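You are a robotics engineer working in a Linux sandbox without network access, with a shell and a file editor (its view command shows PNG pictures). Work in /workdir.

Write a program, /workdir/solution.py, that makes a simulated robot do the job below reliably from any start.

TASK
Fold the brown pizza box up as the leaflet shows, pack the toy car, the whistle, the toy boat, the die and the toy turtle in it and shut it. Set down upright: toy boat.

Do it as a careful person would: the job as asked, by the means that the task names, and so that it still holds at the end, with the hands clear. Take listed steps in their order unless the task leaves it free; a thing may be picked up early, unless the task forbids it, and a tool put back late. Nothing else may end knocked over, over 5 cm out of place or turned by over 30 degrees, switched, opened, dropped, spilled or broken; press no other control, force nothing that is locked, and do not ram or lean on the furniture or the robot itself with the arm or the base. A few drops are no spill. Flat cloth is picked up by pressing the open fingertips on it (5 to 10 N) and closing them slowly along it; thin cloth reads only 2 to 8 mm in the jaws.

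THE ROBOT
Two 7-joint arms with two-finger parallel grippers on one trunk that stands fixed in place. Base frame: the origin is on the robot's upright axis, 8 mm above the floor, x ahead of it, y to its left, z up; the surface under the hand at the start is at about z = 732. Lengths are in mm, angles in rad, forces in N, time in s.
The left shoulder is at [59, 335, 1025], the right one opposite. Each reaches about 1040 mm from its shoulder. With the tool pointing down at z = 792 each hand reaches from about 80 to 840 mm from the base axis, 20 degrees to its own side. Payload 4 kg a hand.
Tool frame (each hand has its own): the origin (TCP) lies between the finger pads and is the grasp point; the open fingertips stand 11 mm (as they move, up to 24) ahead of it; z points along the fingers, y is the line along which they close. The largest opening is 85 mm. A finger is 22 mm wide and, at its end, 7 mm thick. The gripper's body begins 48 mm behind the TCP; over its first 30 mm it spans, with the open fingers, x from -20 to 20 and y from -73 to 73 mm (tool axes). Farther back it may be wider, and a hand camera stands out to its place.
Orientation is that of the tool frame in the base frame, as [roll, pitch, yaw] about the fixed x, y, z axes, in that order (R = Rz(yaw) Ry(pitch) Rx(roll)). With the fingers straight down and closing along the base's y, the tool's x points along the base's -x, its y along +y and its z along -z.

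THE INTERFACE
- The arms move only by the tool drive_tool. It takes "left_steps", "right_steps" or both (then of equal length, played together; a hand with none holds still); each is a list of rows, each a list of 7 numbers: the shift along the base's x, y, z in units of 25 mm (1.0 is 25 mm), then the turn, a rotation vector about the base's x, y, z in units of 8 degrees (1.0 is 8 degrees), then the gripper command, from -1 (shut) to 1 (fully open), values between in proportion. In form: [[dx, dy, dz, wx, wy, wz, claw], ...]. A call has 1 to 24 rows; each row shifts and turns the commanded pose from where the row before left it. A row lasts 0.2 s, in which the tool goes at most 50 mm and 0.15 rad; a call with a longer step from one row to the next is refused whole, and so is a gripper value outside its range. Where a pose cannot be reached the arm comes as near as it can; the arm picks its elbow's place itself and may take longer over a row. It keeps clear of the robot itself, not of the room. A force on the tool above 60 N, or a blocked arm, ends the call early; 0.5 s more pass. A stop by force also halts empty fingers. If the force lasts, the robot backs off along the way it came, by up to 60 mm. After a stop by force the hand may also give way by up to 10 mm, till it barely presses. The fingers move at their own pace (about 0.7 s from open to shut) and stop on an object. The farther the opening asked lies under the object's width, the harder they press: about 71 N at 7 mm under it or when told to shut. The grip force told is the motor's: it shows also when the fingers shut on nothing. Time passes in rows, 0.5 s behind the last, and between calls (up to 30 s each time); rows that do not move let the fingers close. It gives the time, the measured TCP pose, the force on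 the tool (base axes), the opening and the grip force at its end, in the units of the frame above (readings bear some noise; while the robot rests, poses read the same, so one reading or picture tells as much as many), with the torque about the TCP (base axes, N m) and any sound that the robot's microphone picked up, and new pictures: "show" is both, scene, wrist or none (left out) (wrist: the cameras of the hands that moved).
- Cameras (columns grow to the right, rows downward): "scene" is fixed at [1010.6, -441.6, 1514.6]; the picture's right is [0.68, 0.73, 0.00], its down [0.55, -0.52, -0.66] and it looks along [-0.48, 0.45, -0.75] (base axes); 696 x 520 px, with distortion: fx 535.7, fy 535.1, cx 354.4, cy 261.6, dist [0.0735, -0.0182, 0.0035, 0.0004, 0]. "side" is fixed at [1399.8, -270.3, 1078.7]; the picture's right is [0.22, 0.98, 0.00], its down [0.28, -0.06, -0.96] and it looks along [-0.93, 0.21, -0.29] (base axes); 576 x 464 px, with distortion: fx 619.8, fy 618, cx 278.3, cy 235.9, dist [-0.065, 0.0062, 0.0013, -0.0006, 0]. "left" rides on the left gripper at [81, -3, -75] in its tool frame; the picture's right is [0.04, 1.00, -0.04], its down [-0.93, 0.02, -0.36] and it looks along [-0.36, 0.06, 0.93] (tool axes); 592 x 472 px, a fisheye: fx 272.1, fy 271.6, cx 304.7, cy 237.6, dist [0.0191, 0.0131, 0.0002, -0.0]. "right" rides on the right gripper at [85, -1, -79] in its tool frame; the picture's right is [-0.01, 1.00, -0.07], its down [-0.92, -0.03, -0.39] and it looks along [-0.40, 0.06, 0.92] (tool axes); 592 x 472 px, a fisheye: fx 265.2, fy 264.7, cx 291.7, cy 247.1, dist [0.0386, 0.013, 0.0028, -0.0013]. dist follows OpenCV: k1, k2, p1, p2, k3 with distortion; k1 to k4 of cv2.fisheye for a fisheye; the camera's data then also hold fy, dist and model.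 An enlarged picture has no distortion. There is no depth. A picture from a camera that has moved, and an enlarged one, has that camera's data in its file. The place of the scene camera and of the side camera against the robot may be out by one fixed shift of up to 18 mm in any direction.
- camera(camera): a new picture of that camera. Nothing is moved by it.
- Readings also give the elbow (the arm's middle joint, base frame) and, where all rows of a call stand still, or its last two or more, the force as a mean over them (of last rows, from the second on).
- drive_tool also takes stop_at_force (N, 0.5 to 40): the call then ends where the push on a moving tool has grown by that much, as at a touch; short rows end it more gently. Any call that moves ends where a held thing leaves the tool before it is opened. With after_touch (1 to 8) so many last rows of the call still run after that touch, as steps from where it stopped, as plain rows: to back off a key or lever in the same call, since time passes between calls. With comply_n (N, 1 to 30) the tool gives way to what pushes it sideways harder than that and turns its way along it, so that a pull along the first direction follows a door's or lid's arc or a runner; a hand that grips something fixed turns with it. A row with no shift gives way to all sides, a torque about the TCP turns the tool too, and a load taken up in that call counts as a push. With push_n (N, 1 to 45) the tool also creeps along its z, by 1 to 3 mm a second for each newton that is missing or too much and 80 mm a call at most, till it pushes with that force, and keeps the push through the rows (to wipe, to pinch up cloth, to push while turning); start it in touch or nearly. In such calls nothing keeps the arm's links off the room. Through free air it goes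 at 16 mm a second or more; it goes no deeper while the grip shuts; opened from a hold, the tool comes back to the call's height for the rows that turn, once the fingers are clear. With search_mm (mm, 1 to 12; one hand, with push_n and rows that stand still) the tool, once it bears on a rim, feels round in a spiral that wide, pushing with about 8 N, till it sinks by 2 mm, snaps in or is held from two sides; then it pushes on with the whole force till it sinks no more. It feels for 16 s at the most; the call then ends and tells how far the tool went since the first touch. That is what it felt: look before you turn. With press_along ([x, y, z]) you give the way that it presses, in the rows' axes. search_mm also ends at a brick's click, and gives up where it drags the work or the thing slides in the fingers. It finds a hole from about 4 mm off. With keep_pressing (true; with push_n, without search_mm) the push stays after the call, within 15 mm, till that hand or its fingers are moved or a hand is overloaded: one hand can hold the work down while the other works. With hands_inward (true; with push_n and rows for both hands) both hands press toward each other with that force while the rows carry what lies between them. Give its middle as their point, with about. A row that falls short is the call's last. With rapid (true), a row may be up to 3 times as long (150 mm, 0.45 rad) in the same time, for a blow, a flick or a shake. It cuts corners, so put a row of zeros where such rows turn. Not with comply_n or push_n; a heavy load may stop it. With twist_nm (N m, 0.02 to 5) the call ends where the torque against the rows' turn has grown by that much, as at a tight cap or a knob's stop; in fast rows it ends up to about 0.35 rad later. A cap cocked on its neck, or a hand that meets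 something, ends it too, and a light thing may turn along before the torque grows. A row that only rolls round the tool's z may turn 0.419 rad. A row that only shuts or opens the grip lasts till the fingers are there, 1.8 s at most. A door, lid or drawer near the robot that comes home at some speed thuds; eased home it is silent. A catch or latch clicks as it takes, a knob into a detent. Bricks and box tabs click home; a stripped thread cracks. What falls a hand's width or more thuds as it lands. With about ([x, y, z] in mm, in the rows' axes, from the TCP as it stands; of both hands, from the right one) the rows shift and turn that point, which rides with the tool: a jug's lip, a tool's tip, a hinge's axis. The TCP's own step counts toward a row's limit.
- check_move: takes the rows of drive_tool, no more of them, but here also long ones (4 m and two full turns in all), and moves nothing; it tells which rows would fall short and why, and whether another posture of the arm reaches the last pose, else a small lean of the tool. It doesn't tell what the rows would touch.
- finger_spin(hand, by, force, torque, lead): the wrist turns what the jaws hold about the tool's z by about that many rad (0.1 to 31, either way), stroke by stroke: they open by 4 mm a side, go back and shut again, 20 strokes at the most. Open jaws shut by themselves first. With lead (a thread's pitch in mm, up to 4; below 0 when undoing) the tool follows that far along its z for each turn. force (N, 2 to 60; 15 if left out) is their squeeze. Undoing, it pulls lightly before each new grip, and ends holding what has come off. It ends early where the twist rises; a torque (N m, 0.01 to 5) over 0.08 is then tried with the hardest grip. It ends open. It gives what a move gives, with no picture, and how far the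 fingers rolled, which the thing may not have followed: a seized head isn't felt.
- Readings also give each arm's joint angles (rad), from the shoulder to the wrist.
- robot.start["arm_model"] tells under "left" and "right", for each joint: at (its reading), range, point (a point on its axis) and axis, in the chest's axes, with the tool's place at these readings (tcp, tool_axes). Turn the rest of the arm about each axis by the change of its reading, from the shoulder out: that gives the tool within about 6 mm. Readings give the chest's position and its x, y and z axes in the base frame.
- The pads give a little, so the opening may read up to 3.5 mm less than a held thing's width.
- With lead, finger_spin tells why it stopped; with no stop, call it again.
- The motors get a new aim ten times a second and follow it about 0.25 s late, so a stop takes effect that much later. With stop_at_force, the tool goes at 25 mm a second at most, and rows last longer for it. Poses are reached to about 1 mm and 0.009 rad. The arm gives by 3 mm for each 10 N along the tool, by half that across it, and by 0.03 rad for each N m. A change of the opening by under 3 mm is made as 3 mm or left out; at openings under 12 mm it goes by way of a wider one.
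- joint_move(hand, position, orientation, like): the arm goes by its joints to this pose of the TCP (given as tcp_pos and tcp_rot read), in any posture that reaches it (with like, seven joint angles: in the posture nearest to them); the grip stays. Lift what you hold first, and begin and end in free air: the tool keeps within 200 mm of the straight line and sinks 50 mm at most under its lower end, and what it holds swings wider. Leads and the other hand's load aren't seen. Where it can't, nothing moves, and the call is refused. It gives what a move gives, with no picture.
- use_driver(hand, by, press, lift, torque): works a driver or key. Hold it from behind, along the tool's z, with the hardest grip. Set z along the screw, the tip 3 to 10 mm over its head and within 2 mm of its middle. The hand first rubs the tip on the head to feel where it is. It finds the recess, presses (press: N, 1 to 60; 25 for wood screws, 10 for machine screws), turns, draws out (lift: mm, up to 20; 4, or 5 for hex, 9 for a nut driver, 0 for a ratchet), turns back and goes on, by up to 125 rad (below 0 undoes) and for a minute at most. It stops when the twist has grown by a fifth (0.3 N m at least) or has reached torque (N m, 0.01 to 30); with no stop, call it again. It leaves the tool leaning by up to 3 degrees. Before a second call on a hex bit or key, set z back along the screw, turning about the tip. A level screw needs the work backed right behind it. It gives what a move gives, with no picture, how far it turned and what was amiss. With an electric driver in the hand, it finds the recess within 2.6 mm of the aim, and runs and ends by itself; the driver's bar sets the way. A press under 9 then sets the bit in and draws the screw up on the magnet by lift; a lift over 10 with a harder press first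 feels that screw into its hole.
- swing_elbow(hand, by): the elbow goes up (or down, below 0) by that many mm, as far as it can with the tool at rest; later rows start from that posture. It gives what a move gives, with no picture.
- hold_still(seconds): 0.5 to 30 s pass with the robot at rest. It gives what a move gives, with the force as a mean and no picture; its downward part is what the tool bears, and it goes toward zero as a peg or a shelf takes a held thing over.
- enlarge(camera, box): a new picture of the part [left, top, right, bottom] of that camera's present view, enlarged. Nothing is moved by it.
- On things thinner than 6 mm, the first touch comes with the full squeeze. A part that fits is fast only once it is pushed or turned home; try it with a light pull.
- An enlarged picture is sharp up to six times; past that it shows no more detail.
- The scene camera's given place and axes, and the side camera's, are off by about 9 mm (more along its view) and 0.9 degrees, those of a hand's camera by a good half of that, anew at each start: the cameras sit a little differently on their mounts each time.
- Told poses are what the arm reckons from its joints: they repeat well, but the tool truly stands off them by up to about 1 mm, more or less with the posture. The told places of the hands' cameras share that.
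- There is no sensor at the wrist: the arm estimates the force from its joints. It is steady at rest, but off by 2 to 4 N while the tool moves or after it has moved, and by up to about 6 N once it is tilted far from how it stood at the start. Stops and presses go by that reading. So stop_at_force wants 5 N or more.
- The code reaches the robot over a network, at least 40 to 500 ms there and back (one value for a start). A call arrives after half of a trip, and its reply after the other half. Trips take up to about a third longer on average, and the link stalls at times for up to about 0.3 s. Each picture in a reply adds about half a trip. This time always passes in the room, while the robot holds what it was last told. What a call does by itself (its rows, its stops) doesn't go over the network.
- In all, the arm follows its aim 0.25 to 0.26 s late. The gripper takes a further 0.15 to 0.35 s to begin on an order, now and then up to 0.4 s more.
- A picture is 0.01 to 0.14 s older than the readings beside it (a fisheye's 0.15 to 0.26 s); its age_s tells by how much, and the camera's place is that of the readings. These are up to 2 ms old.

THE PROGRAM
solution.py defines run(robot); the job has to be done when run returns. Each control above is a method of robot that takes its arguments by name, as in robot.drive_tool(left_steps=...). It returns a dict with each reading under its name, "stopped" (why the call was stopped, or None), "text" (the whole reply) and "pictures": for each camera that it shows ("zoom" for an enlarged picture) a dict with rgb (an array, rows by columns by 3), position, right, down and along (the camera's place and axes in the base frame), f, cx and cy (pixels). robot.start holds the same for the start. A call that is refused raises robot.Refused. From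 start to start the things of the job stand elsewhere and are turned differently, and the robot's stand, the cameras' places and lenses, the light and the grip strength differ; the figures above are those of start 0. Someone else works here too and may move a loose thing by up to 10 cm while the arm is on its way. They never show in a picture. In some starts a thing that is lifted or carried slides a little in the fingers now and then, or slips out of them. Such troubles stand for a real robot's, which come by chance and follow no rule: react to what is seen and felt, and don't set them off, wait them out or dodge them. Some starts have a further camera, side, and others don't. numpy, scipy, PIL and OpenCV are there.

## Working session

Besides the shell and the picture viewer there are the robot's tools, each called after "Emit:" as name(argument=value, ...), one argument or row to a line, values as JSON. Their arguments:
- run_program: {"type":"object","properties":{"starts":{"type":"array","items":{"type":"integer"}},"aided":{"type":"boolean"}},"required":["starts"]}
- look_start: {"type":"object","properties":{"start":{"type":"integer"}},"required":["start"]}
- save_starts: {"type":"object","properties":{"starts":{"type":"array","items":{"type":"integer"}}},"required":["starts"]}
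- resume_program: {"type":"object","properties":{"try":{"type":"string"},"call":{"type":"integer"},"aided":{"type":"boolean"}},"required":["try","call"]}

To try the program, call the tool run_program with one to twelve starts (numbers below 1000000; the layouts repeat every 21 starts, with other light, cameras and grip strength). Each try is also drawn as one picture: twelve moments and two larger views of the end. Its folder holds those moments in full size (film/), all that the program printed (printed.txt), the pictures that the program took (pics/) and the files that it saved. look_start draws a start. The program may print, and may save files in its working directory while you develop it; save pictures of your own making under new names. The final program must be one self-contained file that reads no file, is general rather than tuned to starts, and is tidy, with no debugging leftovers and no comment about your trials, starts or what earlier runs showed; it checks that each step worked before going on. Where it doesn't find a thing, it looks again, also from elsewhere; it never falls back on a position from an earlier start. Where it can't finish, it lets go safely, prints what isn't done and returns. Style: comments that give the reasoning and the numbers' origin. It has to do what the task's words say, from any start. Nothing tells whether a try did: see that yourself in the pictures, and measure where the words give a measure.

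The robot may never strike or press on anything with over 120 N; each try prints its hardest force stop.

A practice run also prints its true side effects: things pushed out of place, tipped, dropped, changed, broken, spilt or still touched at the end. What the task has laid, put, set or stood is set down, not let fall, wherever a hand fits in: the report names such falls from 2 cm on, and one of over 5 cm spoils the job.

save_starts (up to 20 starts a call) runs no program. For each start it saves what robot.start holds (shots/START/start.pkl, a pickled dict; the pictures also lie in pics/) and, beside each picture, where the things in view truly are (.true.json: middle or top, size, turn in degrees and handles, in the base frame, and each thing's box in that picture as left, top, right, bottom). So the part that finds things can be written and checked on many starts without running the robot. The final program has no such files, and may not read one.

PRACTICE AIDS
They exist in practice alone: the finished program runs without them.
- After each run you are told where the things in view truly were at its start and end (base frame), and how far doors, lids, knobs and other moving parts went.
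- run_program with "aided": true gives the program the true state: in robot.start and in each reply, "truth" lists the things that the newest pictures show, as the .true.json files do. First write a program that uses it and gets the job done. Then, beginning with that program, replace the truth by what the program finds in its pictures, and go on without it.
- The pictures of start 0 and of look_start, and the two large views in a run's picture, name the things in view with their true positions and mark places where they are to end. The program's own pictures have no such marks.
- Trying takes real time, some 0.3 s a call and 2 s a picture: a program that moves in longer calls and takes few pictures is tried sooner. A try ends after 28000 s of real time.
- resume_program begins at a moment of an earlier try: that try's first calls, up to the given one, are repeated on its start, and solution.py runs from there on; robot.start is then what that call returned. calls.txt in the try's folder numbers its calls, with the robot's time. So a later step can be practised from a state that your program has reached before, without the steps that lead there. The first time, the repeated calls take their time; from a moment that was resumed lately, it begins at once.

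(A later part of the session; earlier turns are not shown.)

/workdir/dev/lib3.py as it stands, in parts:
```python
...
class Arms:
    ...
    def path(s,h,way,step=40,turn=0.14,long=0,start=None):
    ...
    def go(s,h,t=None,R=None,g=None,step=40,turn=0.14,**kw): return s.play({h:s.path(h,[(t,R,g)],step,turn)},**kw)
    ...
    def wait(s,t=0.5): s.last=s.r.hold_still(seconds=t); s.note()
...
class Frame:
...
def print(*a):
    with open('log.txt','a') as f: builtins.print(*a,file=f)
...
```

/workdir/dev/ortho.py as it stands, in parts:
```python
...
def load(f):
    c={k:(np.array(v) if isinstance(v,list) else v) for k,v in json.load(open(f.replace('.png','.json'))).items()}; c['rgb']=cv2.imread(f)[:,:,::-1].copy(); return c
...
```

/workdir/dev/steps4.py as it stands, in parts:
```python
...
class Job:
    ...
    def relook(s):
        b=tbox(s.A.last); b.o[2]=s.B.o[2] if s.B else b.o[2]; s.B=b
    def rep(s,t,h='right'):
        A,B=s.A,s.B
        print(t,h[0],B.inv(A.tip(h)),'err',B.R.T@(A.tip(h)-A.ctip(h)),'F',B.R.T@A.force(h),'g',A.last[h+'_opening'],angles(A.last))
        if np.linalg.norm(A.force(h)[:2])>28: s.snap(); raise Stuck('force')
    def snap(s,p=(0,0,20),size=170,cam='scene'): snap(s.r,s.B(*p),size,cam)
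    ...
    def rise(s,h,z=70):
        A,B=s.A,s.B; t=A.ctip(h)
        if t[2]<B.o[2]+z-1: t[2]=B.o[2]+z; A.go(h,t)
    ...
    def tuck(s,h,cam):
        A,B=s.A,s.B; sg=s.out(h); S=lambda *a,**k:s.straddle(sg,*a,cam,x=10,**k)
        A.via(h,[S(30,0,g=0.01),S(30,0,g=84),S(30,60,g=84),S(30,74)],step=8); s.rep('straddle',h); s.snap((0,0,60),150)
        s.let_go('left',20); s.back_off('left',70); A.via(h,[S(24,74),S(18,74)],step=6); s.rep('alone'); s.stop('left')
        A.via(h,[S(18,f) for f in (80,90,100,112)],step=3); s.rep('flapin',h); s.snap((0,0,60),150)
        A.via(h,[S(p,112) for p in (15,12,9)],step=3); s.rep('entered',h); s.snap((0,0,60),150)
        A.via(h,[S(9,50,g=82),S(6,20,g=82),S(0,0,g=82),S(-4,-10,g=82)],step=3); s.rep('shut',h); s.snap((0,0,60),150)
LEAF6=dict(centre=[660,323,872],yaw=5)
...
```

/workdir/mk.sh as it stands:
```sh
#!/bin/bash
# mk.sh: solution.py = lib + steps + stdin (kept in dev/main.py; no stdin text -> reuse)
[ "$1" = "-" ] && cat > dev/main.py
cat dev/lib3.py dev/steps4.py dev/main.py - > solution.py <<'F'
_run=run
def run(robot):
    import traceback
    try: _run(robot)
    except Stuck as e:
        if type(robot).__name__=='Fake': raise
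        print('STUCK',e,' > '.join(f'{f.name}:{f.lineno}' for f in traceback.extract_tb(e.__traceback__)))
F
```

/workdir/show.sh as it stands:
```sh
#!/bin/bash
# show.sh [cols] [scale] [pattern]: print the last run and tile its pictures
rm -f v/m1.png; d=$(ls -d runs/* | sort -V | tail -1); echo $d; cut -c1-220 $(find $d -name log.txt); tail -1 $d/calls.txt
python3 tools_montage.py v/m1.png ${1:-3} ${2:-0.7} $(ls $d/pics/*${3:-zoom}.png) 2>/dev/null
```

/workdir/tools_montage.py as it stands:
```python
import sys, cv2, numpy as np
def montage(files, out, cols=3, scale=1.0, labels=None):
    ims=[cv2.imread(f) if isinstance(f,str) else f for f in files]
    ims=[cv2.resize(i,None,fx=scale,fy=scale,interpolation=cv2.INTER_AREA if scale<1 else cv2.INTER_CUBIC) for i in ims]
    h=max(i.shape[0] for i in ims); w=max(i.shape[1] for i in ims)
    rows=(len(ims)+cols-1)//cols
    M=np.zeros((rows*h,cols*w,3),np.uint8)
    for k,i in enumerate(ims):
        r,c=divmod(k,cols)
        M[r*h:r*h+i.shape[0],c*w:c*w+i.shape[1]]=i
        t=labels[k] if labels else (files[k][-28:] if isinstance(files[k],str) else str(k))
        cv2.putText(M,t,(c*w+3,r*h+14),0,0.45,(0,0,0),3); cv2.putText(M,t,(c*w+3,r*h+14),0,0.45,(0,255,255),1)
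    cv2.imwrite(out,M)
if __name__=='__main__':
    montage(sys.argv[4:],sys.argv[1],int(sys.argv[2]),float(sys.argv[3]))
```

```bash
cd /workdir && cat dev/steps4.py; cat dev/main_029.py
```

```text
def cs(d): return np.cos(np.radians(d)),np.sin(np.radians(d))
class Job:
    def __init__(s,robot,leaf=None):
        s.r=robot; s.A=Arms(robot); s.B=None; s.relook(); s.A.leaflet=true_leaflet(leaf or truth(robot.start)['box leaflet'])
    def relook(s):
        b=tbox(s.A.last); b.o[2]=s.B.o[2] if s.B else b.o[2]; s.B=b
    def rep(s,t,h='right'):
        A,B=s.A,s.B
        print(t,h[0],B.inv(A.tip(h)),'err',B.R.T@(A.tip(h)-A.ctip(h)),'F',B.R.T@A.force(h),'g',A.last[h+'_opening'],angles(A.last))
        if np.linalg.norm(A.force(h)[:2])>28: s.snap(); raise Stuck('force')
    def snap(s,p=(0,0,20),size=170,cam='scene'): snap(s.r,s.B(*p),size,cam)
    def out(s,h): return 1 if (s.B.X[1]<0)==(h=='right') else -1
    def along(s,a): c,n=cs(a); return s.B.Y*c+Z*n
    def near(s): return -s.B.Y*np.sign(s.B.Y[0])
    def let_go(s,h,g=40): s.A.go(h,g=g); s.A.go(h,g=g)
    def rise(s,h,z=70):
        A,B=s.A,s.B; t=A.ctip(h)
        if t[2]<B.o[2]+z-1: t[2]=B.o[2]+z; A.go(h,t)
    def back_off(s,h,d=45): s.A.go(h,s.A.ctip(h)-s.A.R[h][:,2]*d,step=15)
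    def begin(s):
        A,B=s.A,s.B
        s.rise('left',320)
        for h in ('right','left'):
            sg=s.out(h); A.travel(h,V(450,B.o[1]+(130 if h=='left' else -200),B.o[2]+(310 if h=='left' else 250)),orient(X),0)
    def aside(s,h,y=0,z=80):
        sg=s.out(h); s.rise(h,z); s.A.travel(h,s.B(sg*135,y,z))
    def hold(s,h,x=15,y=0,depth=16):
        A,B=s.A,s.B; sg=s.out(h); s.rise(h,65)
        A.travel(h,B(sg*x,y,65),orient(sg*B.X,sg*B.X,25),0); A.go(h,B(sg*x,y,12))
        A.go(h,B(sg*x,y,6-depth)-X*depth*0.25,step=6)
    def side(s,h,y=0,hold=15,top=146):
        A,B=s.A,s.B; sg=s.out(h); w=40; o=sg*B.X
        def two(xa,za,xb,zb):
            R0=orient(o); L=w+4
            d=(xa-xb)*o+(za-zb)*Z; ty=(d+np.sqrt(L*L-d@d)*R0[:,1])/L
            tx=unit(np.cross(ty,-Z)); R=np.stack([tx,ty,np.cross(tx,ty)],1)
            return (B(sg*(xa+xb)/2,y,(za+zb)/2)+11*tx,R,w)
        def P(th,r=28):
            c,n=cs(th); R=orient(o,o,np.clip((th-60)/3,0,20)); return (B(sg*(81.5+r*c+1.5*n),y,1.5+r*n-1.5*c)+11*R[:,0],R,w)
        e=122.7; ov=13; arc=[P(t) for t in np.linspace(75,top,8)]
        A.plan(h,lambda:[two(e+5,45,e+11,45),two(e,0,e,0)]+arc)
        A.via(h,[two(e+5,8,e+11,8)]); A.via(h,[two(e+5,-2,e+11,-2),two(e-ov,-2,e-ov+6,-2)],step=4); s.rep('edge',h)
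        A.via(h,[two(e-ov,7,e-ov+6,0),two(e-ov,7,e-ov,0),two(e-ov+6,7,e-ov,0)],step=2)
        A.via(h,[two(e-ov+4,13,e-ov-2,13),two(e-ov-6,18,e-ov-6,18)],step=3); s.rep('liftB2',h)
        A.via(h,arc,step=6); s.rep('over',h)
        if np.linalg.norm(A.force(h))<5: raise Stuck('side')
        A.wait(hold); w+=6; A.via(h,[P(top),P(120),P(90),(B(sg*125,y,35),None,None)],step=15); s.rep('back',h)
    def ear(s,h,e,top,hold):
        A,B=s.A,s.B; sg=s.out(h); o=sg*B.X; up=o*cs(80)[0]+Z*cs(80)[1]; inward=Z*cs(80)[0]-o*cs(80)[1]
        def P(th,R,r=36):
            c,n=cs(th); d=e*B.Y*c+inward*n; face=e*B.Y*n-inward*c
            reach=11*abs(face@R[:,0])+7.5*abs(face@R[:,1])+max(0,25*(face@R[:,2]))
            return (B(sg*81.5,e*78,1.5)+up*14+r*d+face*(1.5+reach),R,0)
        def make(lean):
            R=rot(np.cross(Z,unit(s.near()+o)),lean)@orient(o,o,10); first=P(-32,R); last=P(55,R)
            return [(first[0]+up*55,R,0),first]+[P(t,R) for t in np.linspace(0,top,12)]+[P(t,R) for t in (130,105,80)]+[last,(last[0]+up*55,R,0)]
        s.rise(h,65); way=make(*A.plan(h,make,[(0,),(8,),(16,),(24,)]))
        A.via(h,way[1:14],step=20); s.rep('eartop',h)
        if hold: A.wait(hold)
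        A.via(h,way[14:],step=30); s.rep('earback',h)
    def nudge(s,h):
        A,B=s.A,s.B; sg=s.out(h); R=orient(sg*B.X); s.rise(h,70)
        A.plan(h,lambda:[(B(sg*115,-50,70),R,0),(B(sg*92,-50,25),R,0)])
        A.via(h,[(B(sg*115,-50,25),R,0),(B(sg*92,-50,25),R,0)],step=15); s.rep('nudge',h)
        A.via(h,[(B(sg*115,-50,25),R,0),(B(sg*115,-50,70),R,0)]); s.rep('nudged',h)
    def grip_wall(s,y):
        A,B=s.A,s.B; h='left'; sg=s.out(h); s.rise(h,70)
        def make(lean):
            R=orient(-s.near(),s.near(),lean); return [(B(sg*84,y,70),R,36),(B(sg*82,y,14),R,36)]
        way=make(*A.plan(h,make,[(0,),(12,),(24,)])); A.via(h,way[1:],step=15)
        A.go(h,B(sg*81.5,y,14),g=0); s.rep('grip',h)
    def pitched(s,pose,y,deg):
        B=s.B; Q=rot(B.X,deg); c=B(0,y,0); return (c+Q@(pose[0]-c),Q@pose[1],pose[2])
    def front_poses(s):
        A,B=s.A,s.B; h='right'; sg=s.out(h); o=sg*B.X
        def C(T,r=26):
            w=cs(min(90,0.75*T)); c,n=cs(T)
            return V(-81.5+6.8*w[1]+r*n-1.5*c,42.6+6.8*w[0]+r*c+1.5*n)
        def I(y,z,g=0,a=0):
            c,n=cs(a); return (B(sg*35,y-c*g/2,z+n*g/2),orient(o,B.Y,a),g)
        def ramp(x,y,z,skew):
            d=o*cs(skew)[0]+s.near()*cs(skew)[1]; return (B(sg*x,y,z)-s.near()*20*cs(skew)[1],orient(d,d,45),0)
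        return C,I,ramp
    def front(s):
        A,B=s.A,s.B; h='right'; sg=s.out(h); o=sg*B.X; level=(A.ctip('left'),A.R['left'],0); C,I,ramp=s.front_poses()
        def make(skew,a):
            return [ramp(115,-155,70,skew),ramp(105,-155,12,skew),ramp(66,-155,12,skew),ramp(66,-92,45,skew),I(*(C(0)-V(7.5,2)),0,a),I(-50,40,44,-6),I(-73,8,10)]
        skew,a=A.plan(h,make,[(0,0),(15,0),(30,6),(45,6)])
        A.via(h,[ramp(105,-155,12,skew)])
        A.via('left',[s.pitched(level,308,-d) for d in (2,4,6,7.5)]); s.rep('pitched','left')
        A.via(h,[ramp(66,-155,12,skew)],step=10); s.rep('under')
        A.via('left',[s.pitched(level,308,-d) for d in (6,4.5,3,1.5,0)]); s.rep('down')
        A.via(h,[ramp(66,-81.5-75*cs(t)[0]-9,max(12,1.5+72*cs(t)[1]-27),skew) for t in range(38,87,8)],step=10); s.rep('up')
        s.roll(skew,a)
    def roll(s,skew,a):
        A,B=s.A,s.B; h='right'; sg=s.out(h); C,I,ramp=s.front_poses()
        A.via(h,[ramp(66,-98,74,skew),I(*(C(0)-V(11,2)),0,a)],step=10); s.rep('upright')
        A.via(h,[I(*(C(T)-V(7.5,2)),0,a) for T in (20,40,60)]+[I(*C(80),0,6),I(*C(100),0,12)],step=5); s.rep(100)
        A.via(h,[I(*C(100),g,12) for g in range(4,45,4)]); s.rep('opened')
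        A.via(h,[I(*C(100),44,a) for a in (6,0,-6)]); s.rep('straddle')
        way=[]
        for T in range(105,151,5):
            c=C(T,np.interp(T,(105,150),(26,31))); way.append(I(*c,c[0]+83.5,-6 if T<115 else 0))
        A.via(h,way,step=4); s.rep(150)
        A.via(h,[I(-55.5,8,28)],step=4); s.rep('low')
        A.via(h,[I(g-82.5,8,g) for g in (24,20,16,12)]); s.rep('pinch')
        A.go(h,B(sg*35,-78,8),g=0); A.wait(1); s.rep('pinch')
        s.let_go(h,30); A.go(h,B(sg*35,-78,58),step=20); A.go(h,g=0)
        A.go(h,B(sg*35,-78,36),step=4); s.rep('seat'); A.go(h,B(sg*35,-78,70)); s.rep('seated')
    def hold_front(s,h,x=20,leans=(15,25,35),cam=-1,z=14):
        A,B=s.A,s.B; sg=s.out(h); s.rise(h,80)
        def make(lean):
            R=orient(cam*sg*B.X,sg*B.X,lean); return [(B(sg*x,-78,80),R,40),(B(sg*x,-78,z+lean/4),R,40)]
        way=make(*A.plan(h,make,[(l,) for l in leans])); A.via(h,way[1:],step=20); A.go(h,g=0); s.rep('holdfront',h)
    def carry(s,sg,a,cam,lean=40,g=85,r=130,x=100):
        B=s.B; c,n=cs(a); lc,ln=cs(lean); drop=(110-x)*lc/ln+11/ln
        return (B(sg*x,81.5+r*c+1.5*n-g/2,max(10,1.5+r*n-drop)),orient(cam*sg*B.X,sg*B.X,lean),g)
    def lift(s,h,cam,flat):
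        A,B=s.A,s.B; sg=s.out(h); a0=16 if flat else 33; lean=40 if flat else 35; level=(A.ctip('left'),A.R['left'],0)
        t,R,g=s.carry(sg,a0,cam,lean); way=[s.carry(sg,a,cam,lean) for a in np.linspace(a0,92,10)]
        t0=A.ctip(h); A.go(h,B(sg*150,min(60,B.inv(t0)[1]),max(110,B.inv(t0)[2])))
        A.plan(h,lambda:[(t+sg*B.X*40+Z*80,R,g)]+way); A.go(h,t+sg*B.X*35)
        if flat: A.via('left',[s.pitched(level,-83,d) for d in (3,6,9,12)]); s.rep('pitched','left')
        A.go(h,t,step=10); s.rep('under',h)
        if flat: A.via('left',[s.pitched(level,-83,d) for d in (9,6,3,0)]); s.rep('down',h)
        A.via(h,way,step=15); s.rep('up',h)
    def flap_pose(s,sg,a,f,cam,g,lean=20,x=25,r=15):
        B=s.B; d=s.along(a+f); c,n=cs(lean)
        return (B(sg*x,81.5,1.5)+194.6*s.along(a)+r*d,aim(c*d+n*sg*B.X,cam*sg*B.X),g)
    def wing_pose(s,sg,a,w,cam,g,lean=45,at=122,r=19):
        B=s.B; c,n=cs(w); d=sg*B.X*c+s.along(a+90)*n; c,n=cs(lean)
        return (B(sg*77,81.5,1.5)+at*s.along(a)+r*d,aim(c*s.along(a)+n*d,cam*d),g)
    def flap(s,h,cam,top=125,hold=10):
        A,B=s.A,s.B; sg=s.out(h); F=lambda a,f,g=0:s.flap_pose(sg,a,f,cam,g)
        t,R,_=F(90,0); o=-B.Y*8.5
        A.via(h,[s.carry(sg,90,cam,g=g) for g in (70,55,40,30,20)])
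        A.via(h,[(B(sg*90,81.5,160)+o,None,20),(B(sg*62,81.5,188)+o,None,20),(B(sg*48,81.5,206)+o,None,20),(t+o,R,20),(t+o/2,R,12),(t,R,6)],step=12)
        A.go(h,t,g=0); s.rep('flapgrip',h); print(A.last[h+'_opening'],A.last[h+'_gripper_force']); s.snap((0,60,120),240)
        A.via(h,[F(90-40*u,top*u) for u in np.linspace(0,1,14)],step=15); s.rep('flaptop',h); s.snap((0,60,120),240)
        A.wait(hold); A.via(h,[F(50,f) for f in np.linspace(top,70,7)]); s.rep('flapback',h)
        s.let_go(h,50); s.back_off(h); s.rep('flapfree',h)
    def wing(s,h,cam,top=125,hold=10,a1=65):
        A,B=s.A,s.B; sg=s.out(h); W=lambda a,w,g=0:s.wing_pose(sg,a,w,cam,g)
        t,R,_=W(90,0)
        A.via(h,[(t-B.Y*(g-3)/2,R,g) for g in (85,70,55,40,30,20,12,6)],step=12)
        A.go(h,t,g=0); s.rep('winggrip',h); print(A.last[h+'_opening'],A.last[h+'_gripper_force'])
        A.via(h,[W(90+(a1-90)*u,top*u) for u in np.linspace(0,1,18)],step=15); s.rep('wingtop',h); s.snap((0,60,120),240)
        A.wait(hold); A.via(h,[W(a1+(55-a1)*u,top+(70-top)*u) for u in np.linspace(0,1,8)]); s.rep('wingback',h)
        s.let_go(h,30); s.back_off(h); s.rep('wingfree',h)
    def turn(s,x=560,yaw=90):
        A,B=s.A,s.B; h='right'; s.rise(h,80); goal=V(B.o[0]+np.clip(x-B.o[0],-45,45),B.o[1],B.o[2]); d=(yaw-B.yaw+180)%360-180
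        def make(cam,d):
            R=orient(cam*B.X); way=[(B(0,-78,80),R,40),(B(0,-78,16),R,40)]
            for u,z in [(0,10),(0,45)]+[(u,45) for u in np.linspace(0,1,2+int(abs(d)/15))[1:]]+[(1,8),(1,0)]:
                F=Frame(B.o+(goal-B.o)*u,B.yaw+d*u); way.append((F(0,-78,16+z),orient(cam*F.X),0))
            return way
        way=make(*A.plan(h,make,[(c,e) for e in ([d,d-360*np.sign(d)] if abs(d)>90 else [d]) for c in (1,-1)]))
        A.via(h,way[1:2],step=20); A.go(h,g=0); A.via(h,way[2:],step=20); s.B=Frame(goal,yaw); s.rep('turned',h)
    def fork(s,sg,a,w,xa,cam,lean=35,rho=125,r=24):
        B=s.B; c,n=cs(w); ac,an=cs(a)
        pa=B(sg*xa,83.5+190*ac,194.6*an-36); d=sg*B.X*(77+r*c+1.5*n-xa)+B.Y*(1.5*c-r*n-2)
        o=unit(np.cross(Z,d))*sg; R=orient(cam*o,o,lean)
        return (pa+d/2+11*cam*R[:,0],R,np.linalg.norm(d))
    def crease(s,h,top=165,hold=3):
        A,B=s.A,s.B; sg=s.out(h)
        def make(cam,lean):
            up=[s.fork(sg,a,50,60,cam,lean) for a in np.linspace(40,90,8)]; t,R,g=up[0]
            return [(t+sg*B.X*50+Z*40,R,g),(t+sg*B.X*40,R,g)]+up+[s.fork(sg,90,w,np.interp(w,(50,120),(60,54)),cam,np.interp(w,(50,165),(lean,35))) for w in np.linspace(60,top,9)]
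        way=make(*A.plan(h,make,[(1,12),(-1,12)])); A.via(h,way[1:10],step=15); s.rep('up',h); s.snap((0,60,100),200)
        A.via(h,way[10:14],step=5); s.rep('half',h); A.via(h,way[14:],step=5); s.rep('creased',h); s.snap((0,60,100),200); A.wait(hold)
        A.via(h,[(t_,R_,g_+4) for t_,R_,g_ in way[::-1]],step=20); s.rep('free',h)
    def lid_pt(s,x,phi,u,n=1.5):
        c,m=cs(phi); return s.B(x,81.5-u*c+n*m,42.8+u*m+n*c)
    def push_lid(s,h):
        A,B=s.A,s.B; sg=s.out(h); o=sg*B.X
        def make(cam):
            R=orient(cam*o,o,45)
            way=[(B(sg*70,81.5+135*cs(a)[0]+9,1.5+135*cs(a)[1]-20*cs(a)[0]),R,0) for a in np.linspace(28,90,7)]
            way+=[(s.lid_pt(sg*70,p,92,10),R,0) for p in np.linspace(80,25,7)]; t=way[0][0]
            return [(t+o*50+Z*40,R,0),(t+o*40,R,0)]+way
        cam,=A.plan(h,make,[(1,),(-1,)]); way=make(cam); A.via(h,way[1:12],step=15); s.rep('lid',h); s.snap((0,0,80),200)
        A.via(h,way[12:],step=6); s.rep('lid',h); s.snap((0,0,60),170); return cam
    def straddle(s,sg,phi,f,cam,r=20,lean=20,x=20,g=None):
        B=s.B; c,n=cs(f); pa=s.lid_pt(sg*x,phi,92); pb=s.lid_pt(sg*x,phi,153.3+r*c+1.5*n,1.5*c-r*n)
        y=unit(pb-pa); g=g or np.linalg.norm(pb-pa); up=np.cross(y,B.X); R=aim(up*cs(lean)[0]+sg*B.X*cs(lean)[1],cam*sg*B.X)
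        return (pa+y*g/2-11*cam*R[:,0],R,g)
    def stop(s,h):
        A,B=s.A,s.B; sg=s.out(h); R=orient(B.Y,B.Y,15)
        A.go(h,B(sg*160,100,90))
        A.plan(h,lambda:[(B(sg*80,150,90),R,70),(B(0,115,60),R,70),(B(0,94,20),R,70)])
        A.via(h,[(B(0,120,60),R,70),(B(0,112,20),R,70)]); A.go(h,B(0,93,20),step=6); s.rep('stop',h)
    def tuck(s,h,cam):
        A,B=s.A,s.B; sg=s.out(h); S=lambda *a,**k:s.straddle(sg,*a,cam,x=10,**k)
        A.via(h,[S(30,0,g=0.01),S(30,0,g=84),S(30,60,g=84),S(30,74)],step=8); s.rep('straddle',h); s.snap((0,0,60),150)
        s.let_go('left',20); s.back_off('left',70); A.via(h,[S(24,74),S(18,74)],step=6); s.rep('alone'); s.stop('left')
        A.via(h,[S(18,f) for f in (80,90,100,112)],step=3); s.rep('flapin',h); s.snap((0,0,60),150)
        A.via(h,[S(p,112) for p in (15,12,9)],step=3); s.rep('entered',h); s.snap((0,0,60),150)
        A.via(h,[S(9,50,g=82),S(6,20,g=82),S(0,0,g=82),S(-4,-10,g=82)],step=3); s.rep('shut',h); s.snap((0,0,60),150)
LEAF6=dict(centre=[660,323,872],yaw=5)
LEAF4=dict(centre=[565,253,870],yaw=-1)
def run(robot):
    J=Job(robot); A=J.A; J.begin()
    J.aside('right'); J.hold('left'); J.side('right',0,10,158); J.relook()
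    J.aside('left'); J.hold('right'); J.side('left',0,10,152); J.relook()
    J.hold('right',45,depth=8); J.ear('left',1,160,3); J.ear('left',-1,155,1); J.aside('right')
    J.hold('left',45,depth=8); J.relook(); J.ear('right',1,160,3); J.ear('right',-1,155,1); J.nudge('right')
    J.grip_wall(20); J.relook(); J.front(); J.aside('right',-40,110)
    J.let_go('left'); J.rise('left',80); J.relook(); J.hold_front('left'); J.relook()
    J.lift('right',-1,True); J.snap((0,60,120),240); J.flap('right',-1)
    J.lift('right',-1,False); J.wing('right',-1)
    A.go('right',J.B(170,-40,170))
    J.let_go('left'); J.rise('left',90); A.go('left',J.B(-150,-20,150)); J.relook()
    J.hold_front('right'); J.relook()
    J.lift('left',-1,False); J.wing('left',-1); J.snap((0,60,120),240)
```

```bash
cd /workdir && ls runs | tail -5; sed -n 190,215p runs/030_start6/calls.txt | cut -c1-200; cat dev/main.py; cat dev/fake.py
```

```text
026_start4
027_start6
028_start6
029_start6
030_start6
190 450.0 s drive_tool
191 450.2 s enlarge
192 454.1 s hold_still
193 459.7 s drive_tool
194 462.1 s drive_tool
195 465.1 s drive_tool
196 470.2 s drive_tool
197 470.5 s enlarge
198 473.8 s drive_tool
199 474.1 s enlarge
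200 475.7 s drive_tool
201 476.6 s drive_tool
202 478.4 s drive_tool
203 479.7 s drive_tool
204 482.3 s drive_tool
205 485.0 s drive_tool
206 486.4 s drive_tool
207 490.6 s drive_tool
208 490.8 s enlarge
209 492.5 s drive_tool
210 492.8 s enlarge
211 495.5 s drive_tool
212 495.8 s enlarge
213 499.1 s drive_tool
214 499.4 s enlarge
215 510.3 s hold_still
def run(robot):
    fake=type(robot).__name__=='Fake'
    J=Job(robot,None if fake else LEAF6); A=J.A
    if fake: J.begin(); J.hold_front('right'); J.relook=lambda:0
    else: J.B.o[2]=739.7; A.g['right']=0; A.go('left',J.B(-150,130,160))
    A.travel('left',J.B.o+V(-120,300,330),orient(Y)); J.let_go('right'); J.rise('right',80); J.relook(); J.turn(); J.relook()
    A.travel('left',J.B(170,150,170)); J.crease('left'); A.go('left',J.B(170,100,130)); A.travel('left',J.B(160,-40,130),orient(Y,Y,30))
    J.let_go('right'); J.rise('right',90); A.go('right',J.B(-170,-20,150)); J.relook()
    J.hold_front('left',52,(40,),1,20); J.relook(); A.go('right',J.B(-170,130,150))
    J.crease('right'); J.relook(); cam=J.push_lid('right')
    J.let_go('left',20); J.back_off('left',70); A.go('left',J.B(150,-40,90)); J.rep('alone'); J.relook(); J.stop('left'); J.tuck('right',cam)
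    A.wait(10); J.rise('right',110); J.rep('end'); A.go('left',J.B(0,120,14)); A.go('left',J.B(120,120,110)); A.go('right',J.B(-150,-40,150)); A.wait(10); J.rep('end'); J.snap((0,0,30),150)
"""kinematic stand-in: python3 dev/fake.py [-v] starts...  runs solution.py without physics"""
import sys,pickle,runpy,os,traceback,copy,numpy as np
from scipy.spatial.transform import Rotation as Rot
sys.path.insert(0,'/workdir/dev')
import lib3
class Fake:
    class Refused(Exception): pass
    def __init__(s,i):
        import json
        s.start=pickle.load(open(f'/workdir/shots/{i}/start.pkl','rb')); T={}
        for j,c in [(j,c) for j in ((i+21)%42,i) for c in ('scene','side','left','right')]:
            f=f'/workdir/shots/{j}/pics/000_{c}.true.json'
            if os.path.exists(f): T.update({t['name']:t for t in json.load(open(f))['things']})
        T.setdefault('box leaflet',dict(name='box leaflet',centre=[600,165,870],yaw=0))
        s.start['truth']=list(T.values()); s.d=dict(s.start); s.calls=0
        s.ch={h:lib3.Chain(s.start['arm_model'][h],s.d['chest position'],s.d['chest axes']) for h in lib3.HANDS}
    def reply(s,t,text=''):
        s.calls+=1; s.d.update(clock=s.d['clock']+t+0.3,text=text,stopped=None); return dict(s.d)
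    def drive_tool(s,left_steps=None,right_steps=None,**kw):
        text=''
        for h,rows in (('left',left_steps),('right',right_steps)):
            if not rows: continue
            n=len(rows); assert n<=24
            p=np.array(s.d[h+'_tcp_pos']); R=lib3.rpy(s.d[h+'_tcp_rot']); q=np.array(s.d[h+'_joint angles'])
            for r in np.array(rows):
                assert np.linalg.norm(r[:3])<=2.0001 and np.linalg.norm(r[3:6])*np.radians(8)<=0.1501,r
                p=p+25*r[:3]; R=Rot.from_rotvec(r[3:6]*np.radians(8)).as_matrix()@R
                q,m=s.ch[h].step(q,p,R)
                if m<0: text='out of reach'
            s.d.update({h+'_tcp_pos':p.tolist(),h+'_tcp_rot':Rot.from_matrix(R).as_euler('xyz').tolist(),h+'_joint angles':q.tolist(),h+'_opening':(r[6]+1)*42.5})
        return s.reply(0.2*n+0.5,text)
    def joint_move(s,hand,position,orientation,like):
        s.d[hand+'_joint angles']=like; return s.reply(0.7)
    def hold_still(s,seconds): return s.reply(seconds)
    def camera(s,camera): return s.reply(0)
    def enlarge(s,camera,box): return s.reply(0)
def one(i):
    os.makedirs(f'/tmp/fake{i}',exist_ok=True); os.chdir(f'/tmp/fake{i}'); open('log.txt','w').close(); r=Fake(i); err='ok'
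    try: runpy.run_path('/workdir/solution.py')['run'](r)
    except Exception as e:
        tb=traceback.extract_tb(e.__traceback__); err=repr(e)+' '+' > '.join(f'{f.name}:{f.lineno}' for f in tb[1:])
    L=[l.strip() for l in open('log.txt') if 'plan' in l]
    return f"{i} {r.d['clock']:.0f}s {r.calls} calls {err} | {L[-1] if L and err!='ok' else ''}"+('\n'+'\n'.join(L) if '-v' in sys.argv else '')
if __name__=='__main__':
    from multiprocessing import Pool
    S=[int(a) for a in sys.argv[1:] if a[0]!='-'] or range(21)
    with Pool(2) as p:
        for t in p.imap(one,S): print(t,flush=True)
```

```bash
cd /workdir && cat runs/030_start6/log.txt | cut -c1-250 | tail -25; ./mk.sh - <<'E'
def run(robot):
    J=Job(robot,LEAF6); A=J.A; J.B=Frame((562,-33,739.7),90); A.g['left']=0; A.g['right']=0
    J.rep('start'); J.relook(); print(J.B.o,J.B.yaw)
    J.tuck('right',-1)
    A.wait(5); J.rise('right',110); J.rep('end'); A.go('left',J.B(0,120,20)); A.go('left',J.B(120,120,110)); A.go('right',J.B(-150,-40,150)); A.wait(10); J.rep('end'); J.snap((0,0,30),150)
E
```

```text
up l [ 83.1  82.8 155.4] err [ 0.9 -0.3 -0.9] F [-0.9  0.2  0.3] g 38.8 box[561.0, -33.0, 741.0] 90.0 t0 wt=82 iw=99 fw=90 lfe=90 rlw=70 rfe=90 lf=72 l=6 ls=90
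half l [ 74.2  76.  154.2] err [ 0.8 -0.6 -0.3] F [-0.1 -1.7  1.9] g 29.9 box[561.0, -33.0, 741.0] 90.0 t0 wt=82 iw=99 fw=90 rlw=95 lfe=90 rfe=90 lf=72 l=6 ls=90
creased l [ 64.8  78.8 151.8] err [ 1.7 -0.1 -0.5] F [ 1.2 -2.   0. ] g 11.9 box[561.0, -35.0, 741.0] 91.0 t0 wt=82 iw=99 fw=90 rlw=152 lfe=90 rfe=90 lf=72 l=6 ls=90
free l [132.4 228.2 126.3] err [ 0.3 -0.5 -0.5] F [-0.7 -1.9  0.1] g 42.5 box[561.0, -33.0, 741.0] 90.0 t0 wt=82 iw=99 fw=90 lfe=90 rfe=90 rlw=88 ls=90 rs=89 lf=72
   plan left () [57.  70.2 51.5 70.3] 17 0 
   plan left (40,) [ 93.7 180.7  61.6  47.7] 4 0 
holdfront l [ 52.3 -79.5  29. ] err [ 0.3 -1.5 -1. ] F [-0.5 -3.1 -0.1] g 9.5 box[562.0, -33.0, 741.0] 90.0 t0 rfe=90 wt=82 iw=98 fw=90 rs=89 lfe=90 rbe=90 ls=90 bw=41
   plan right (-1, 12) [ 14.4 158.2 340.2  64. ] 16 3 
   swing err 0.01 in 1.5s [-0.3 -0.2 -0.4]
up r [-82.8  83.5 156.5] err [-0.6  0.4  0.2] F [-2.1  3.  -1. ] g 40.8 box[562.0, -33.0, 741.0] 90.0 t0 rfe=90 llw=70 wt=82 iw=98 fw=90 rs=89 lf=72 l=6 lfe=90
half r [-74.5  76.1 154.8] err [-1.1 -0.5  0.3] F [-3.5  1.1  2.1] g 32.0 box[561.0, -32.0, 742.0] 89.0 t0 rfe=90 llw=90 wt=82 iw=98 fw=90 rs=89 lf=72 l=6 lfe=90
creased r [-64.9  78.7 153.1] err [-1.8 -0.2  0.8] F [-5.5  2.   0.4] g 12.2 box[561.0, -31.0, 742.0] 89.0 t0 rfe=90 llw=150 wt=82 iw=98 fw=90 rs=89 lf=72 l=6 lfe=90
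free r [-132.4  229.1  126.1] err [-0.2  0.5 -0.7] F [-1.6 -0.3 -1.4] g 41.1 box[562.0, -33.0, 742.0] 90.0 t0 rfe=90 wt=82 iw=98 fw=90 rs=89 llw=88 lfe=90 lf=72 rbe=90
   plan right (-1,) [ 14.8 159.9 355.7  38.4] 10 0 
lid r [-70.2  46.3 128.4] err [-0.2 -0.3 -0.1] F [-2.2  3.9 -0.5] g 0.0 box[563.0, -33.0, 743.0] 90.0 t1 rfe=90 llw=88 wt=82 iw=98 fw=91 rs=89 l=27 lf=72 rlw=88
lid r [-71.5   2.3  91.1] err [-1.5 -0.   0.4] F [-3.3  2.9  2.6] g 0.0 box[564.0, -34.0, 741.0] 91.0 t0 rfe=90 llw=88 wt=82 iw=98 fw=90 rs=89 rlw=100 ls=90 lf=72
alone r [-70.7   2.   90.5] err [-0.7 -0.3 -0.3] F [-2.2  1.4  0.5] g 0.0 box[561.0, -32.0, 741.0] 94.0 t0 llw=88 ls=90 l=61 rlw=88 lf=72 lbe=90 lfe=90 rs=89 rfe=90
   plan left (1, 30) [41.  95.8 21.5 67.7] 5 0 
stop l [ 1.  89.8 14.7] err [ 1.  -2.2  0.7] F [ 0.6 -0.8  4.7] g 0.0 box[576.0, -26.0, 741.0] 95.0 t0 bw=91 llw=88 rbe=90 lbe=90 ls=90 l=53 lf=72 rlw=88 rs=89
straddle r [  5.9 -45.   80.8] err [ 0.5 -0.1  0.1] F [-2.5  1.7  1. ] g 80.2 box[709.0, 105.0, 741.0] 119.0 t0 llw=88 l=36 lbe=88 bw=55 lf=72 rlw=88 rbe=90 ls=90 rs=89
flapin r [  5.2 -36.5  75.3] err [-0.1 -0.4  0. ] F [-0.9 -0.7  0.2] g 61.5 box[709.0, 106.0, 741.0] 119.0 t0 llw=88 l=34 lbe=88 bw=50 lf=72 rlw=88 rbe=90 ls=90 rs=89
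entered r [  5.9 -40.1  58.9] err [ 0.6 -0.4  2.5] F [-0.1  1.9  4.6] g 61.5 box[711.0, 105.0, 742.0] 121.0 t1 llw=88 l=51 lbe=88 bw=38 lf=91 rlw=88 rbe=90 ls=90 rs=89
shut r [  5.2 -51.   40.7] err [-0.1  0.5  0.1] F [-0.8 -0.2  2. ] g 81.9 box[773.0, 145.0, 755.0] 120.0 t10 llw=88 l=33 lf=77 lbe=87 bw=36 rlw=88 rbe=90 ls=90 rs=89
end r [  4.1 -51.7 110.8] err [-1.3 -0.2  0.8] F [-1.9  0.7 -0.7] g 81.9 box[773.0, 145.0, 755.0] 120.0 t10 llw=88 lf=74 l=32 rlw=88 lbe=87 bw=37 rbe=90 ls=90 rs=89
end r [-150.5  -40.7  150.1] err [-0.5 -0.7  0.1] F [-1.6  0.   0.9] g 81.9 box[773.0, 145.0, 755.0] 120.0 t10 rlw=88 lf=74 l=32 llw=88 rbe=90 bw=37 lbe=87 rs=89
```

Emit:
resume_program(
  try="030_start6",
  call=199,
  aided=true,
)

```text
start 6: the program ran to its end; ended at 535 s after 25 calls; force stops 0; side effects: none; picture: runs/031_start6/film.png
truly, at the start (base frame, mm): brown pizza box middle [553.0, -32.0, 741.0], turned -96.0 degrees; toy car middle [743.0, 159.0, 751.0], turned -97.0 degrees; brown pizza box inside top [555.0, -32.0, 743.0], turned -96.0 degrees; whistle middle [924.0, 171.0, 748.0], turned -22.0 degrees; toy boat middle [390.0, 113.0, 754.0], turned 6.0 degrees; die middle [507.0, 138.0, 751.0], turned -115.0 degrees; toy turtle middle [839.0, 164.0, 749.0], turned 120.0 degrees; box leaflet middle [660.0, 323.0, 872.0], turned 5.0 degrees; brown pizza box right front ear middle [440.0, -123.0, 741.0], turned to -0.0 degrees (shut 90.0, open 0.0); brown pizza box front wall middle [451.0, -22.0, 741.0], turned to -0.0 degrees (shut 90.0, open 0.0); brown pizza box wall top middle [427.0, -20.0, 741.0], turned to 0.0 degrees (shut 90.0, open 0.0); brown pizza box inner wall middle [404.0, -17.0, 741.0], turned to 0.0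 degrees (shut 90.0, open 0.0); brown pizza box right side middle [543.0, -134.0, 741.0], turned to 0.0 degrees (shut 90.0, open 0.0); folded orange t-shirt middle [501.0, 550.0, 771.0], turned 96.0 degrees; brown pizza box left front ear middle [459.0, 80.0, 741.0], turned to -0.0 degrees (shut 90.0, open 0.0); folded orange t-shirt middle [492.0, 545.0, 750.0], turned 93.0 degrees
truly, at the end (base frame, mm): brown pizza box middle [568.0, -33.0, 741.0], turned 92.0 degrees; toy car middle [743.0, 159.0, 751.0], turned -97.0 degrees; brown pizza box inside top [566.0, -33.0, 743.0], turned 92.0 degrees; whistle middle [924.0, 171.0, 748.0], turned -22.0 degrees; toy boat middle [390.0, 113.0, 754.0], turned 6.0 degrees; die middle [507.0, 138.0, 751.0], turned -115.0 degrees; toy turtle middle [839.0, 164.0, 749.0], turned 120.0 degrees; brown pizza box right back ear middle [487.0, 22.0, 762.0], turned to 90.0 degrees (shut 90.0, open 0.0); brown pizza box left side middle [571.0, -114.0, 762.0], turned to 89.7 degrees (shut 90.0, open 0.0); brown pizza box left lid wing middle [566.0, -111.0, 763.0], turned to 87.4 degrees (shut 90.0, open 0.0); brown pizza box right lid wing middle [560.0, 45.0, 763.0], turned to 87.3 degrees (shut 90.0, open 0.0); brown pizza box back wall middle [485.0, -36.0, 762.0], turned to 87.4 degrees (shut 90.0, open 0.0); brown pizza box right side middle [565.0, 49.0, 762.0], turned to 89.6 degrees (shut 90.0, open 0.0); brown pizza box left front ear middle [648.0, -86.0, 762.0], turned to 89.5 degrees (shut 90.0, open 0.0); brown pizza box lid middle [561.0, -33.0, 779.0], turned to 95.0 degrees (shut 90.0, open 0.0); brown pizza box wall top middle [646.0, -30.0, 783.0], turned to 81.8 degrees (shut 90.0, open 0.0)
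truly, parts that move: brown pizza box right front ear turns from 90 (shut) to 0 (open) degrees: -0 at the start, -0 to 90 on the way, 89.5 at the end; brown pizza box front wall turns from 90 (shut) to 0 (open) degrees: -0 at the start, -0 to 90.5 on the way, 89.3 at the end; brown pizza box wall top turns from 90 (shut) to 0 (open) degrees: 0 at the start, 0 to 82 on the way, 81.8 at the end; brown pizza box inner wall turns from 90 (shut) to 0 (open) degrees: 0 at the start, 0 to 99 on the way, 97.1 at the end; brown pizza box right side turns from 90 (shut) to 0 (open) degrees: 0 at the start, 0 to 89.6 on the way, 89.6 at the end; brown pizza box left front ear turns from 90 (shut) to 0 (open) degrees: -0 at the start, -0 to 89.5 on the way, 89.5 at the end; brown pizza box left lid wing turns from 90 (shut) to 0 (open) degrees: 70 at the start, 70 to 148.1 on the way, 87.4 at the end; brown pizza box left side turns from 90 (shut) to 0 (open) degrees: 89.8 at the start, 89.7 to 89.8 on the way, 89.7 at the end
```

```bash
cd /workdir && ./show.sh 3 0.7
```

```text
runs/031_start6
start r [-71.3   2.1  91.8] err [0. 0. 0.] F [-5.2  4.5  3.3] g 0.0 box[565.0, -33.0, 741.0] 92.0 t0 rfe=90 llw=87 wt=82 iw=99 fw=90 rs=89 rlw=97 ls=90 lf=72
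[565.  -33.  739.7] 92.0
straddle r [  0.6 -30.8 101.6] err [ 0.3  0.4 -0.4] F [-2.   1.4  0.2] g 72.4 box[563.0, -34.0, 741.0] 91.0 t0 rfe=90 lf=72 l=59 wt=82 iw=98 fw=90 rs=89 rlw=93 llw=87
alone r [  0.9 -40.7  77.2] err [ 0.6  0.3 -0.1] F [0.3 0.3 1.9] g 72.1 box[565.0, -34.0, 741.0] 92.0 t0 lf=72 l=70 wt=82 iw=97 fw=89 llw=87 rlw=86 ls=90 rs=89
   resync left [-0.9 -2.7  0.3]
   plan left () [43.2 27.   9.1 67.4] 36 0 
stop l [-0.5 93.  19.5] err [-0.5  0.  -0.5] F [0.3 1.3 1.8] g 69.4 box[566.0, -34.0, 741.0] 92.0 t0 bw=91 lf=72 l=70 rbe=90 wt=82 lbe=90 iw=97 fw=89 llw=87
flapin r [  0.9 -36.6  74.6] err [ 0.5 -1.5 -0.6] F [-2.  -3.1  0.9] g 58.5 box[566.0, -34.0, 741.0] 92.0 t0 bw=88 lf=101 l=75 rbe=90 lbe=89 wt=82 iw=97 fw=89 llw=87
entered r [  1.2 -39.2  56. ] err [ 0.9 -0.5 -0.5] F [-0.6 -2.1  0.1] g 58.5 box[567.0, -33.0, 741.0] 92.0 t0 bw=86 lf=104 wt=82 l=85 iw=97 rbe=89 lbe=89 fw=89 lfe=90
shut r [  1.  -51.9  41.8] err [ 0.7 -0.4  1.3] F [-1.7 -0.3  5.1] g 83.0 box[568.0, -33.0, 741.0] 92.0 t0 bw=88 wt=82 iw=97 lf=85 fw=89 l=95 lbe=89 rbe=90 lfe=90
end r [  0.2 -51.2 109.1] err [-0.1  0.3 -0.9] F [-1.3 -0.3 -2.6] g 82.3 box[568.0, -33.0, 741.0] 92.0 t0 bw=87 lbe=89 rbe=90 wt=82 l=95 iw=97 lf=85 fw=89 lfe=90
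end r [-149.   -39.5  149.1] err [ 1.   0.5 -0.9] F [-1.6 -1.8 -1.2] g 82.3 box[568.0, -33.0, 741.0] 92.0 t0 rbe=90 ls=90 llw=87 rlw=87 bw=87 rs=90 lfe=90 l=95 wt=82
224 534.4 s enlarge
```

View /workdir/v/m1.png

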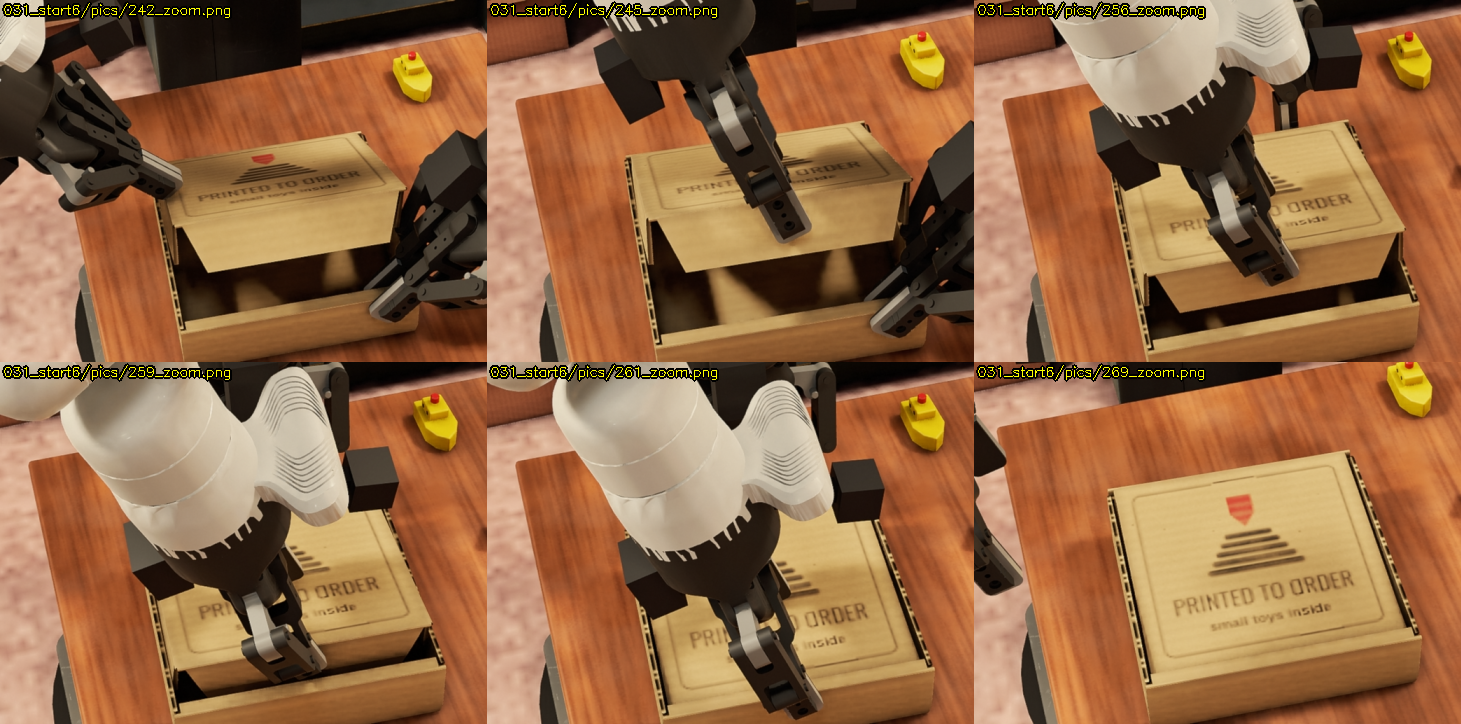

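```bash
cd /workdir
python3 - <<'E'
import json,os,numpy as np
for i in range(21):
    T={}
    for j in (i+21,i):
        for c in ('scene','side','left','right'):
            f=f'shots/{j}/pics/000_{c}.true.json'
            if os.path.exists(f): T.update({t['name']:t for t in json.load(open(f))['things']})
    b=T['brown pizza box']; s=f"{i:2d} box {b['centre'][0]:.0f},{b['centre'][1]:.0f} {b['yaw']:.0f} |"
    for n in ('toy car','whistle','toy boat','die','toy turtle'):
        t=T.get(n)
        if t: c=t['centre']; d=min(np.hypot(c[0]-59,c[1]-335),np.hypot(c[0]-59,c[1]+335)); s+=f" {n[-4:]} {c[0]:.0f},{c[1]:.0f}"+(f"*{d:.0f}" if d>700 or d<270 else '')
    l=T.get('box leaflet'); s+=f" | leaf {l['centre'][:2] if l else None}"
    print(s)
print(T['toy boat']); print([k for k in T if 'pizza' not in k])
E
```

```text
 0 box 591,-122 -78 |  car 408,23 stle 519,70 boat 868,29*865 die 858,90*836 rtle 662,74 | leaf [669.0, 223.0]
 1 box 538,-72 -111 |  car 664,43 stle 367,55 boat 355,112 die 607,76 rtle 847,12*852 | leaf [621.0, 252.0]
 2 box 552,-69 99 |  car 439,135 stle 284,96 boat 618,138 die 347,74 rtle 690,159 | leaf [551.0, 313.0]
 3 box 528,-80 -105 |  car 490,95 stle 646,83 boat 911,-16*910 die 598,99 rtle 738,46*738 | leaf [691.0, 227.0]
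 4 box 497,-71 -97 |  car 589,90 stle 313,39 boat 353,104 die 763,38*764 rtle 698,61 | leaf [565.0, 253.0]
 5 box 468,-203 -84 |  car 454,-9 stle 342,-9 boat 597,-15 die 840,-137*806 rtle 740,-20*750 | leaf [628.0, 134.0]
 6 box 553,-32 -96 |  car 743,159*706 stle 924,171*880 boat 390,113 die 507,138 rtle 839,164*799 | leaf [660.0, 323.0]
 7 box 536,-118 89 |  car 539,28 stle 324,18 boat 410,49 die 618,20 rtle 841,-7*848 | leaf [617.0, 192.0]
 8 box 544,-66 106 |  car 341,80 stle 834,-15*838 boat 738,101*718 die 765,-60*758 rtle 505,74 | leaf [646.0, 258.0]
 9 box 548,-139 -84 |  car 450,31 stle 377,-18 boat 692,43 die 863,49*853 rtle 889,-131*855 | leaf [603.0, 185.0]
10 box 637,-212 103 |  car 413,-14 stle 531,-14 boat 631,-26 die 758,-35*761 rtle 905,-86*882 | leaf [660.0, 106.0]
11 box 601,-168 94 |  car 314,-14 stle 515,1 boat 792,-68*780 die 827,-126*796 rtle 367,9 | leaf [622.0, 125.0]
12 box 614,-146 131 |  car 422,-25 stle 870,-20*870 boat 608,47 die 930,40*920 rtle 473,30 | leaf [668.0, 208.0]
13 box 568,-135 -62 |  car 459,4 stle 337,-33 boat 854,75*836 die 668,110 rtle 886,31*881 | leaf [592.0, 229.0]
14 box 635,-112 -135 |  car 436,84 stle 434,-15 boat 642,99 die 712,69*705 rtle 547,86 | leaf [685.0, 232.0]
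15 box 493,-131 -94 |  car 826,65*813 stle 664,77 boat 327,68 die 749,-5*765 rtle 869,-64*854 | leaf [678.0, 214.0]
16 box 579,30 -82 |  car 397,208 stle 307,90 boat 809,264*753 die 737,219 rtle 535,212 | leaf [545.0, 377.0]
17 box 543,-174 -97 |  car 883,11*885 stle 445,34 boat 801,19*806 die 924,-46*912 rtle 330,36 | leaf None
18 box 523,6 -93 |  car 821,164*781 stle 348,135 boat 302,-48 die 601,184 rtle 459,157 | leaf [532.0, 315.0]
19 box 574,-157 -107 |  car 316,-126 stle 500,39 boat 820,5*829 die 717,36*723 rtle 625,6 | leaf [579.0, 181.0]
20 box 644,-97 112 |  car 439,25 stle 336,-20 boat 567,58 die 711,93 rtle 874,83*853 | leaf [588.0, 221.0]
{'name': 'toy boat', 'centre': [567.0, 58.0, 744.0], 'size': [46.0, 24.0, 26.0], 'yaw': -3.0, 'tilt': 0, 'foot_top_z': [731.0, 757.0], 'box': [458, 209, 480, 240]}
['toy car', 'whistle', 'toy boat', 'die', 'toy turtle', 'box leaflet']
```

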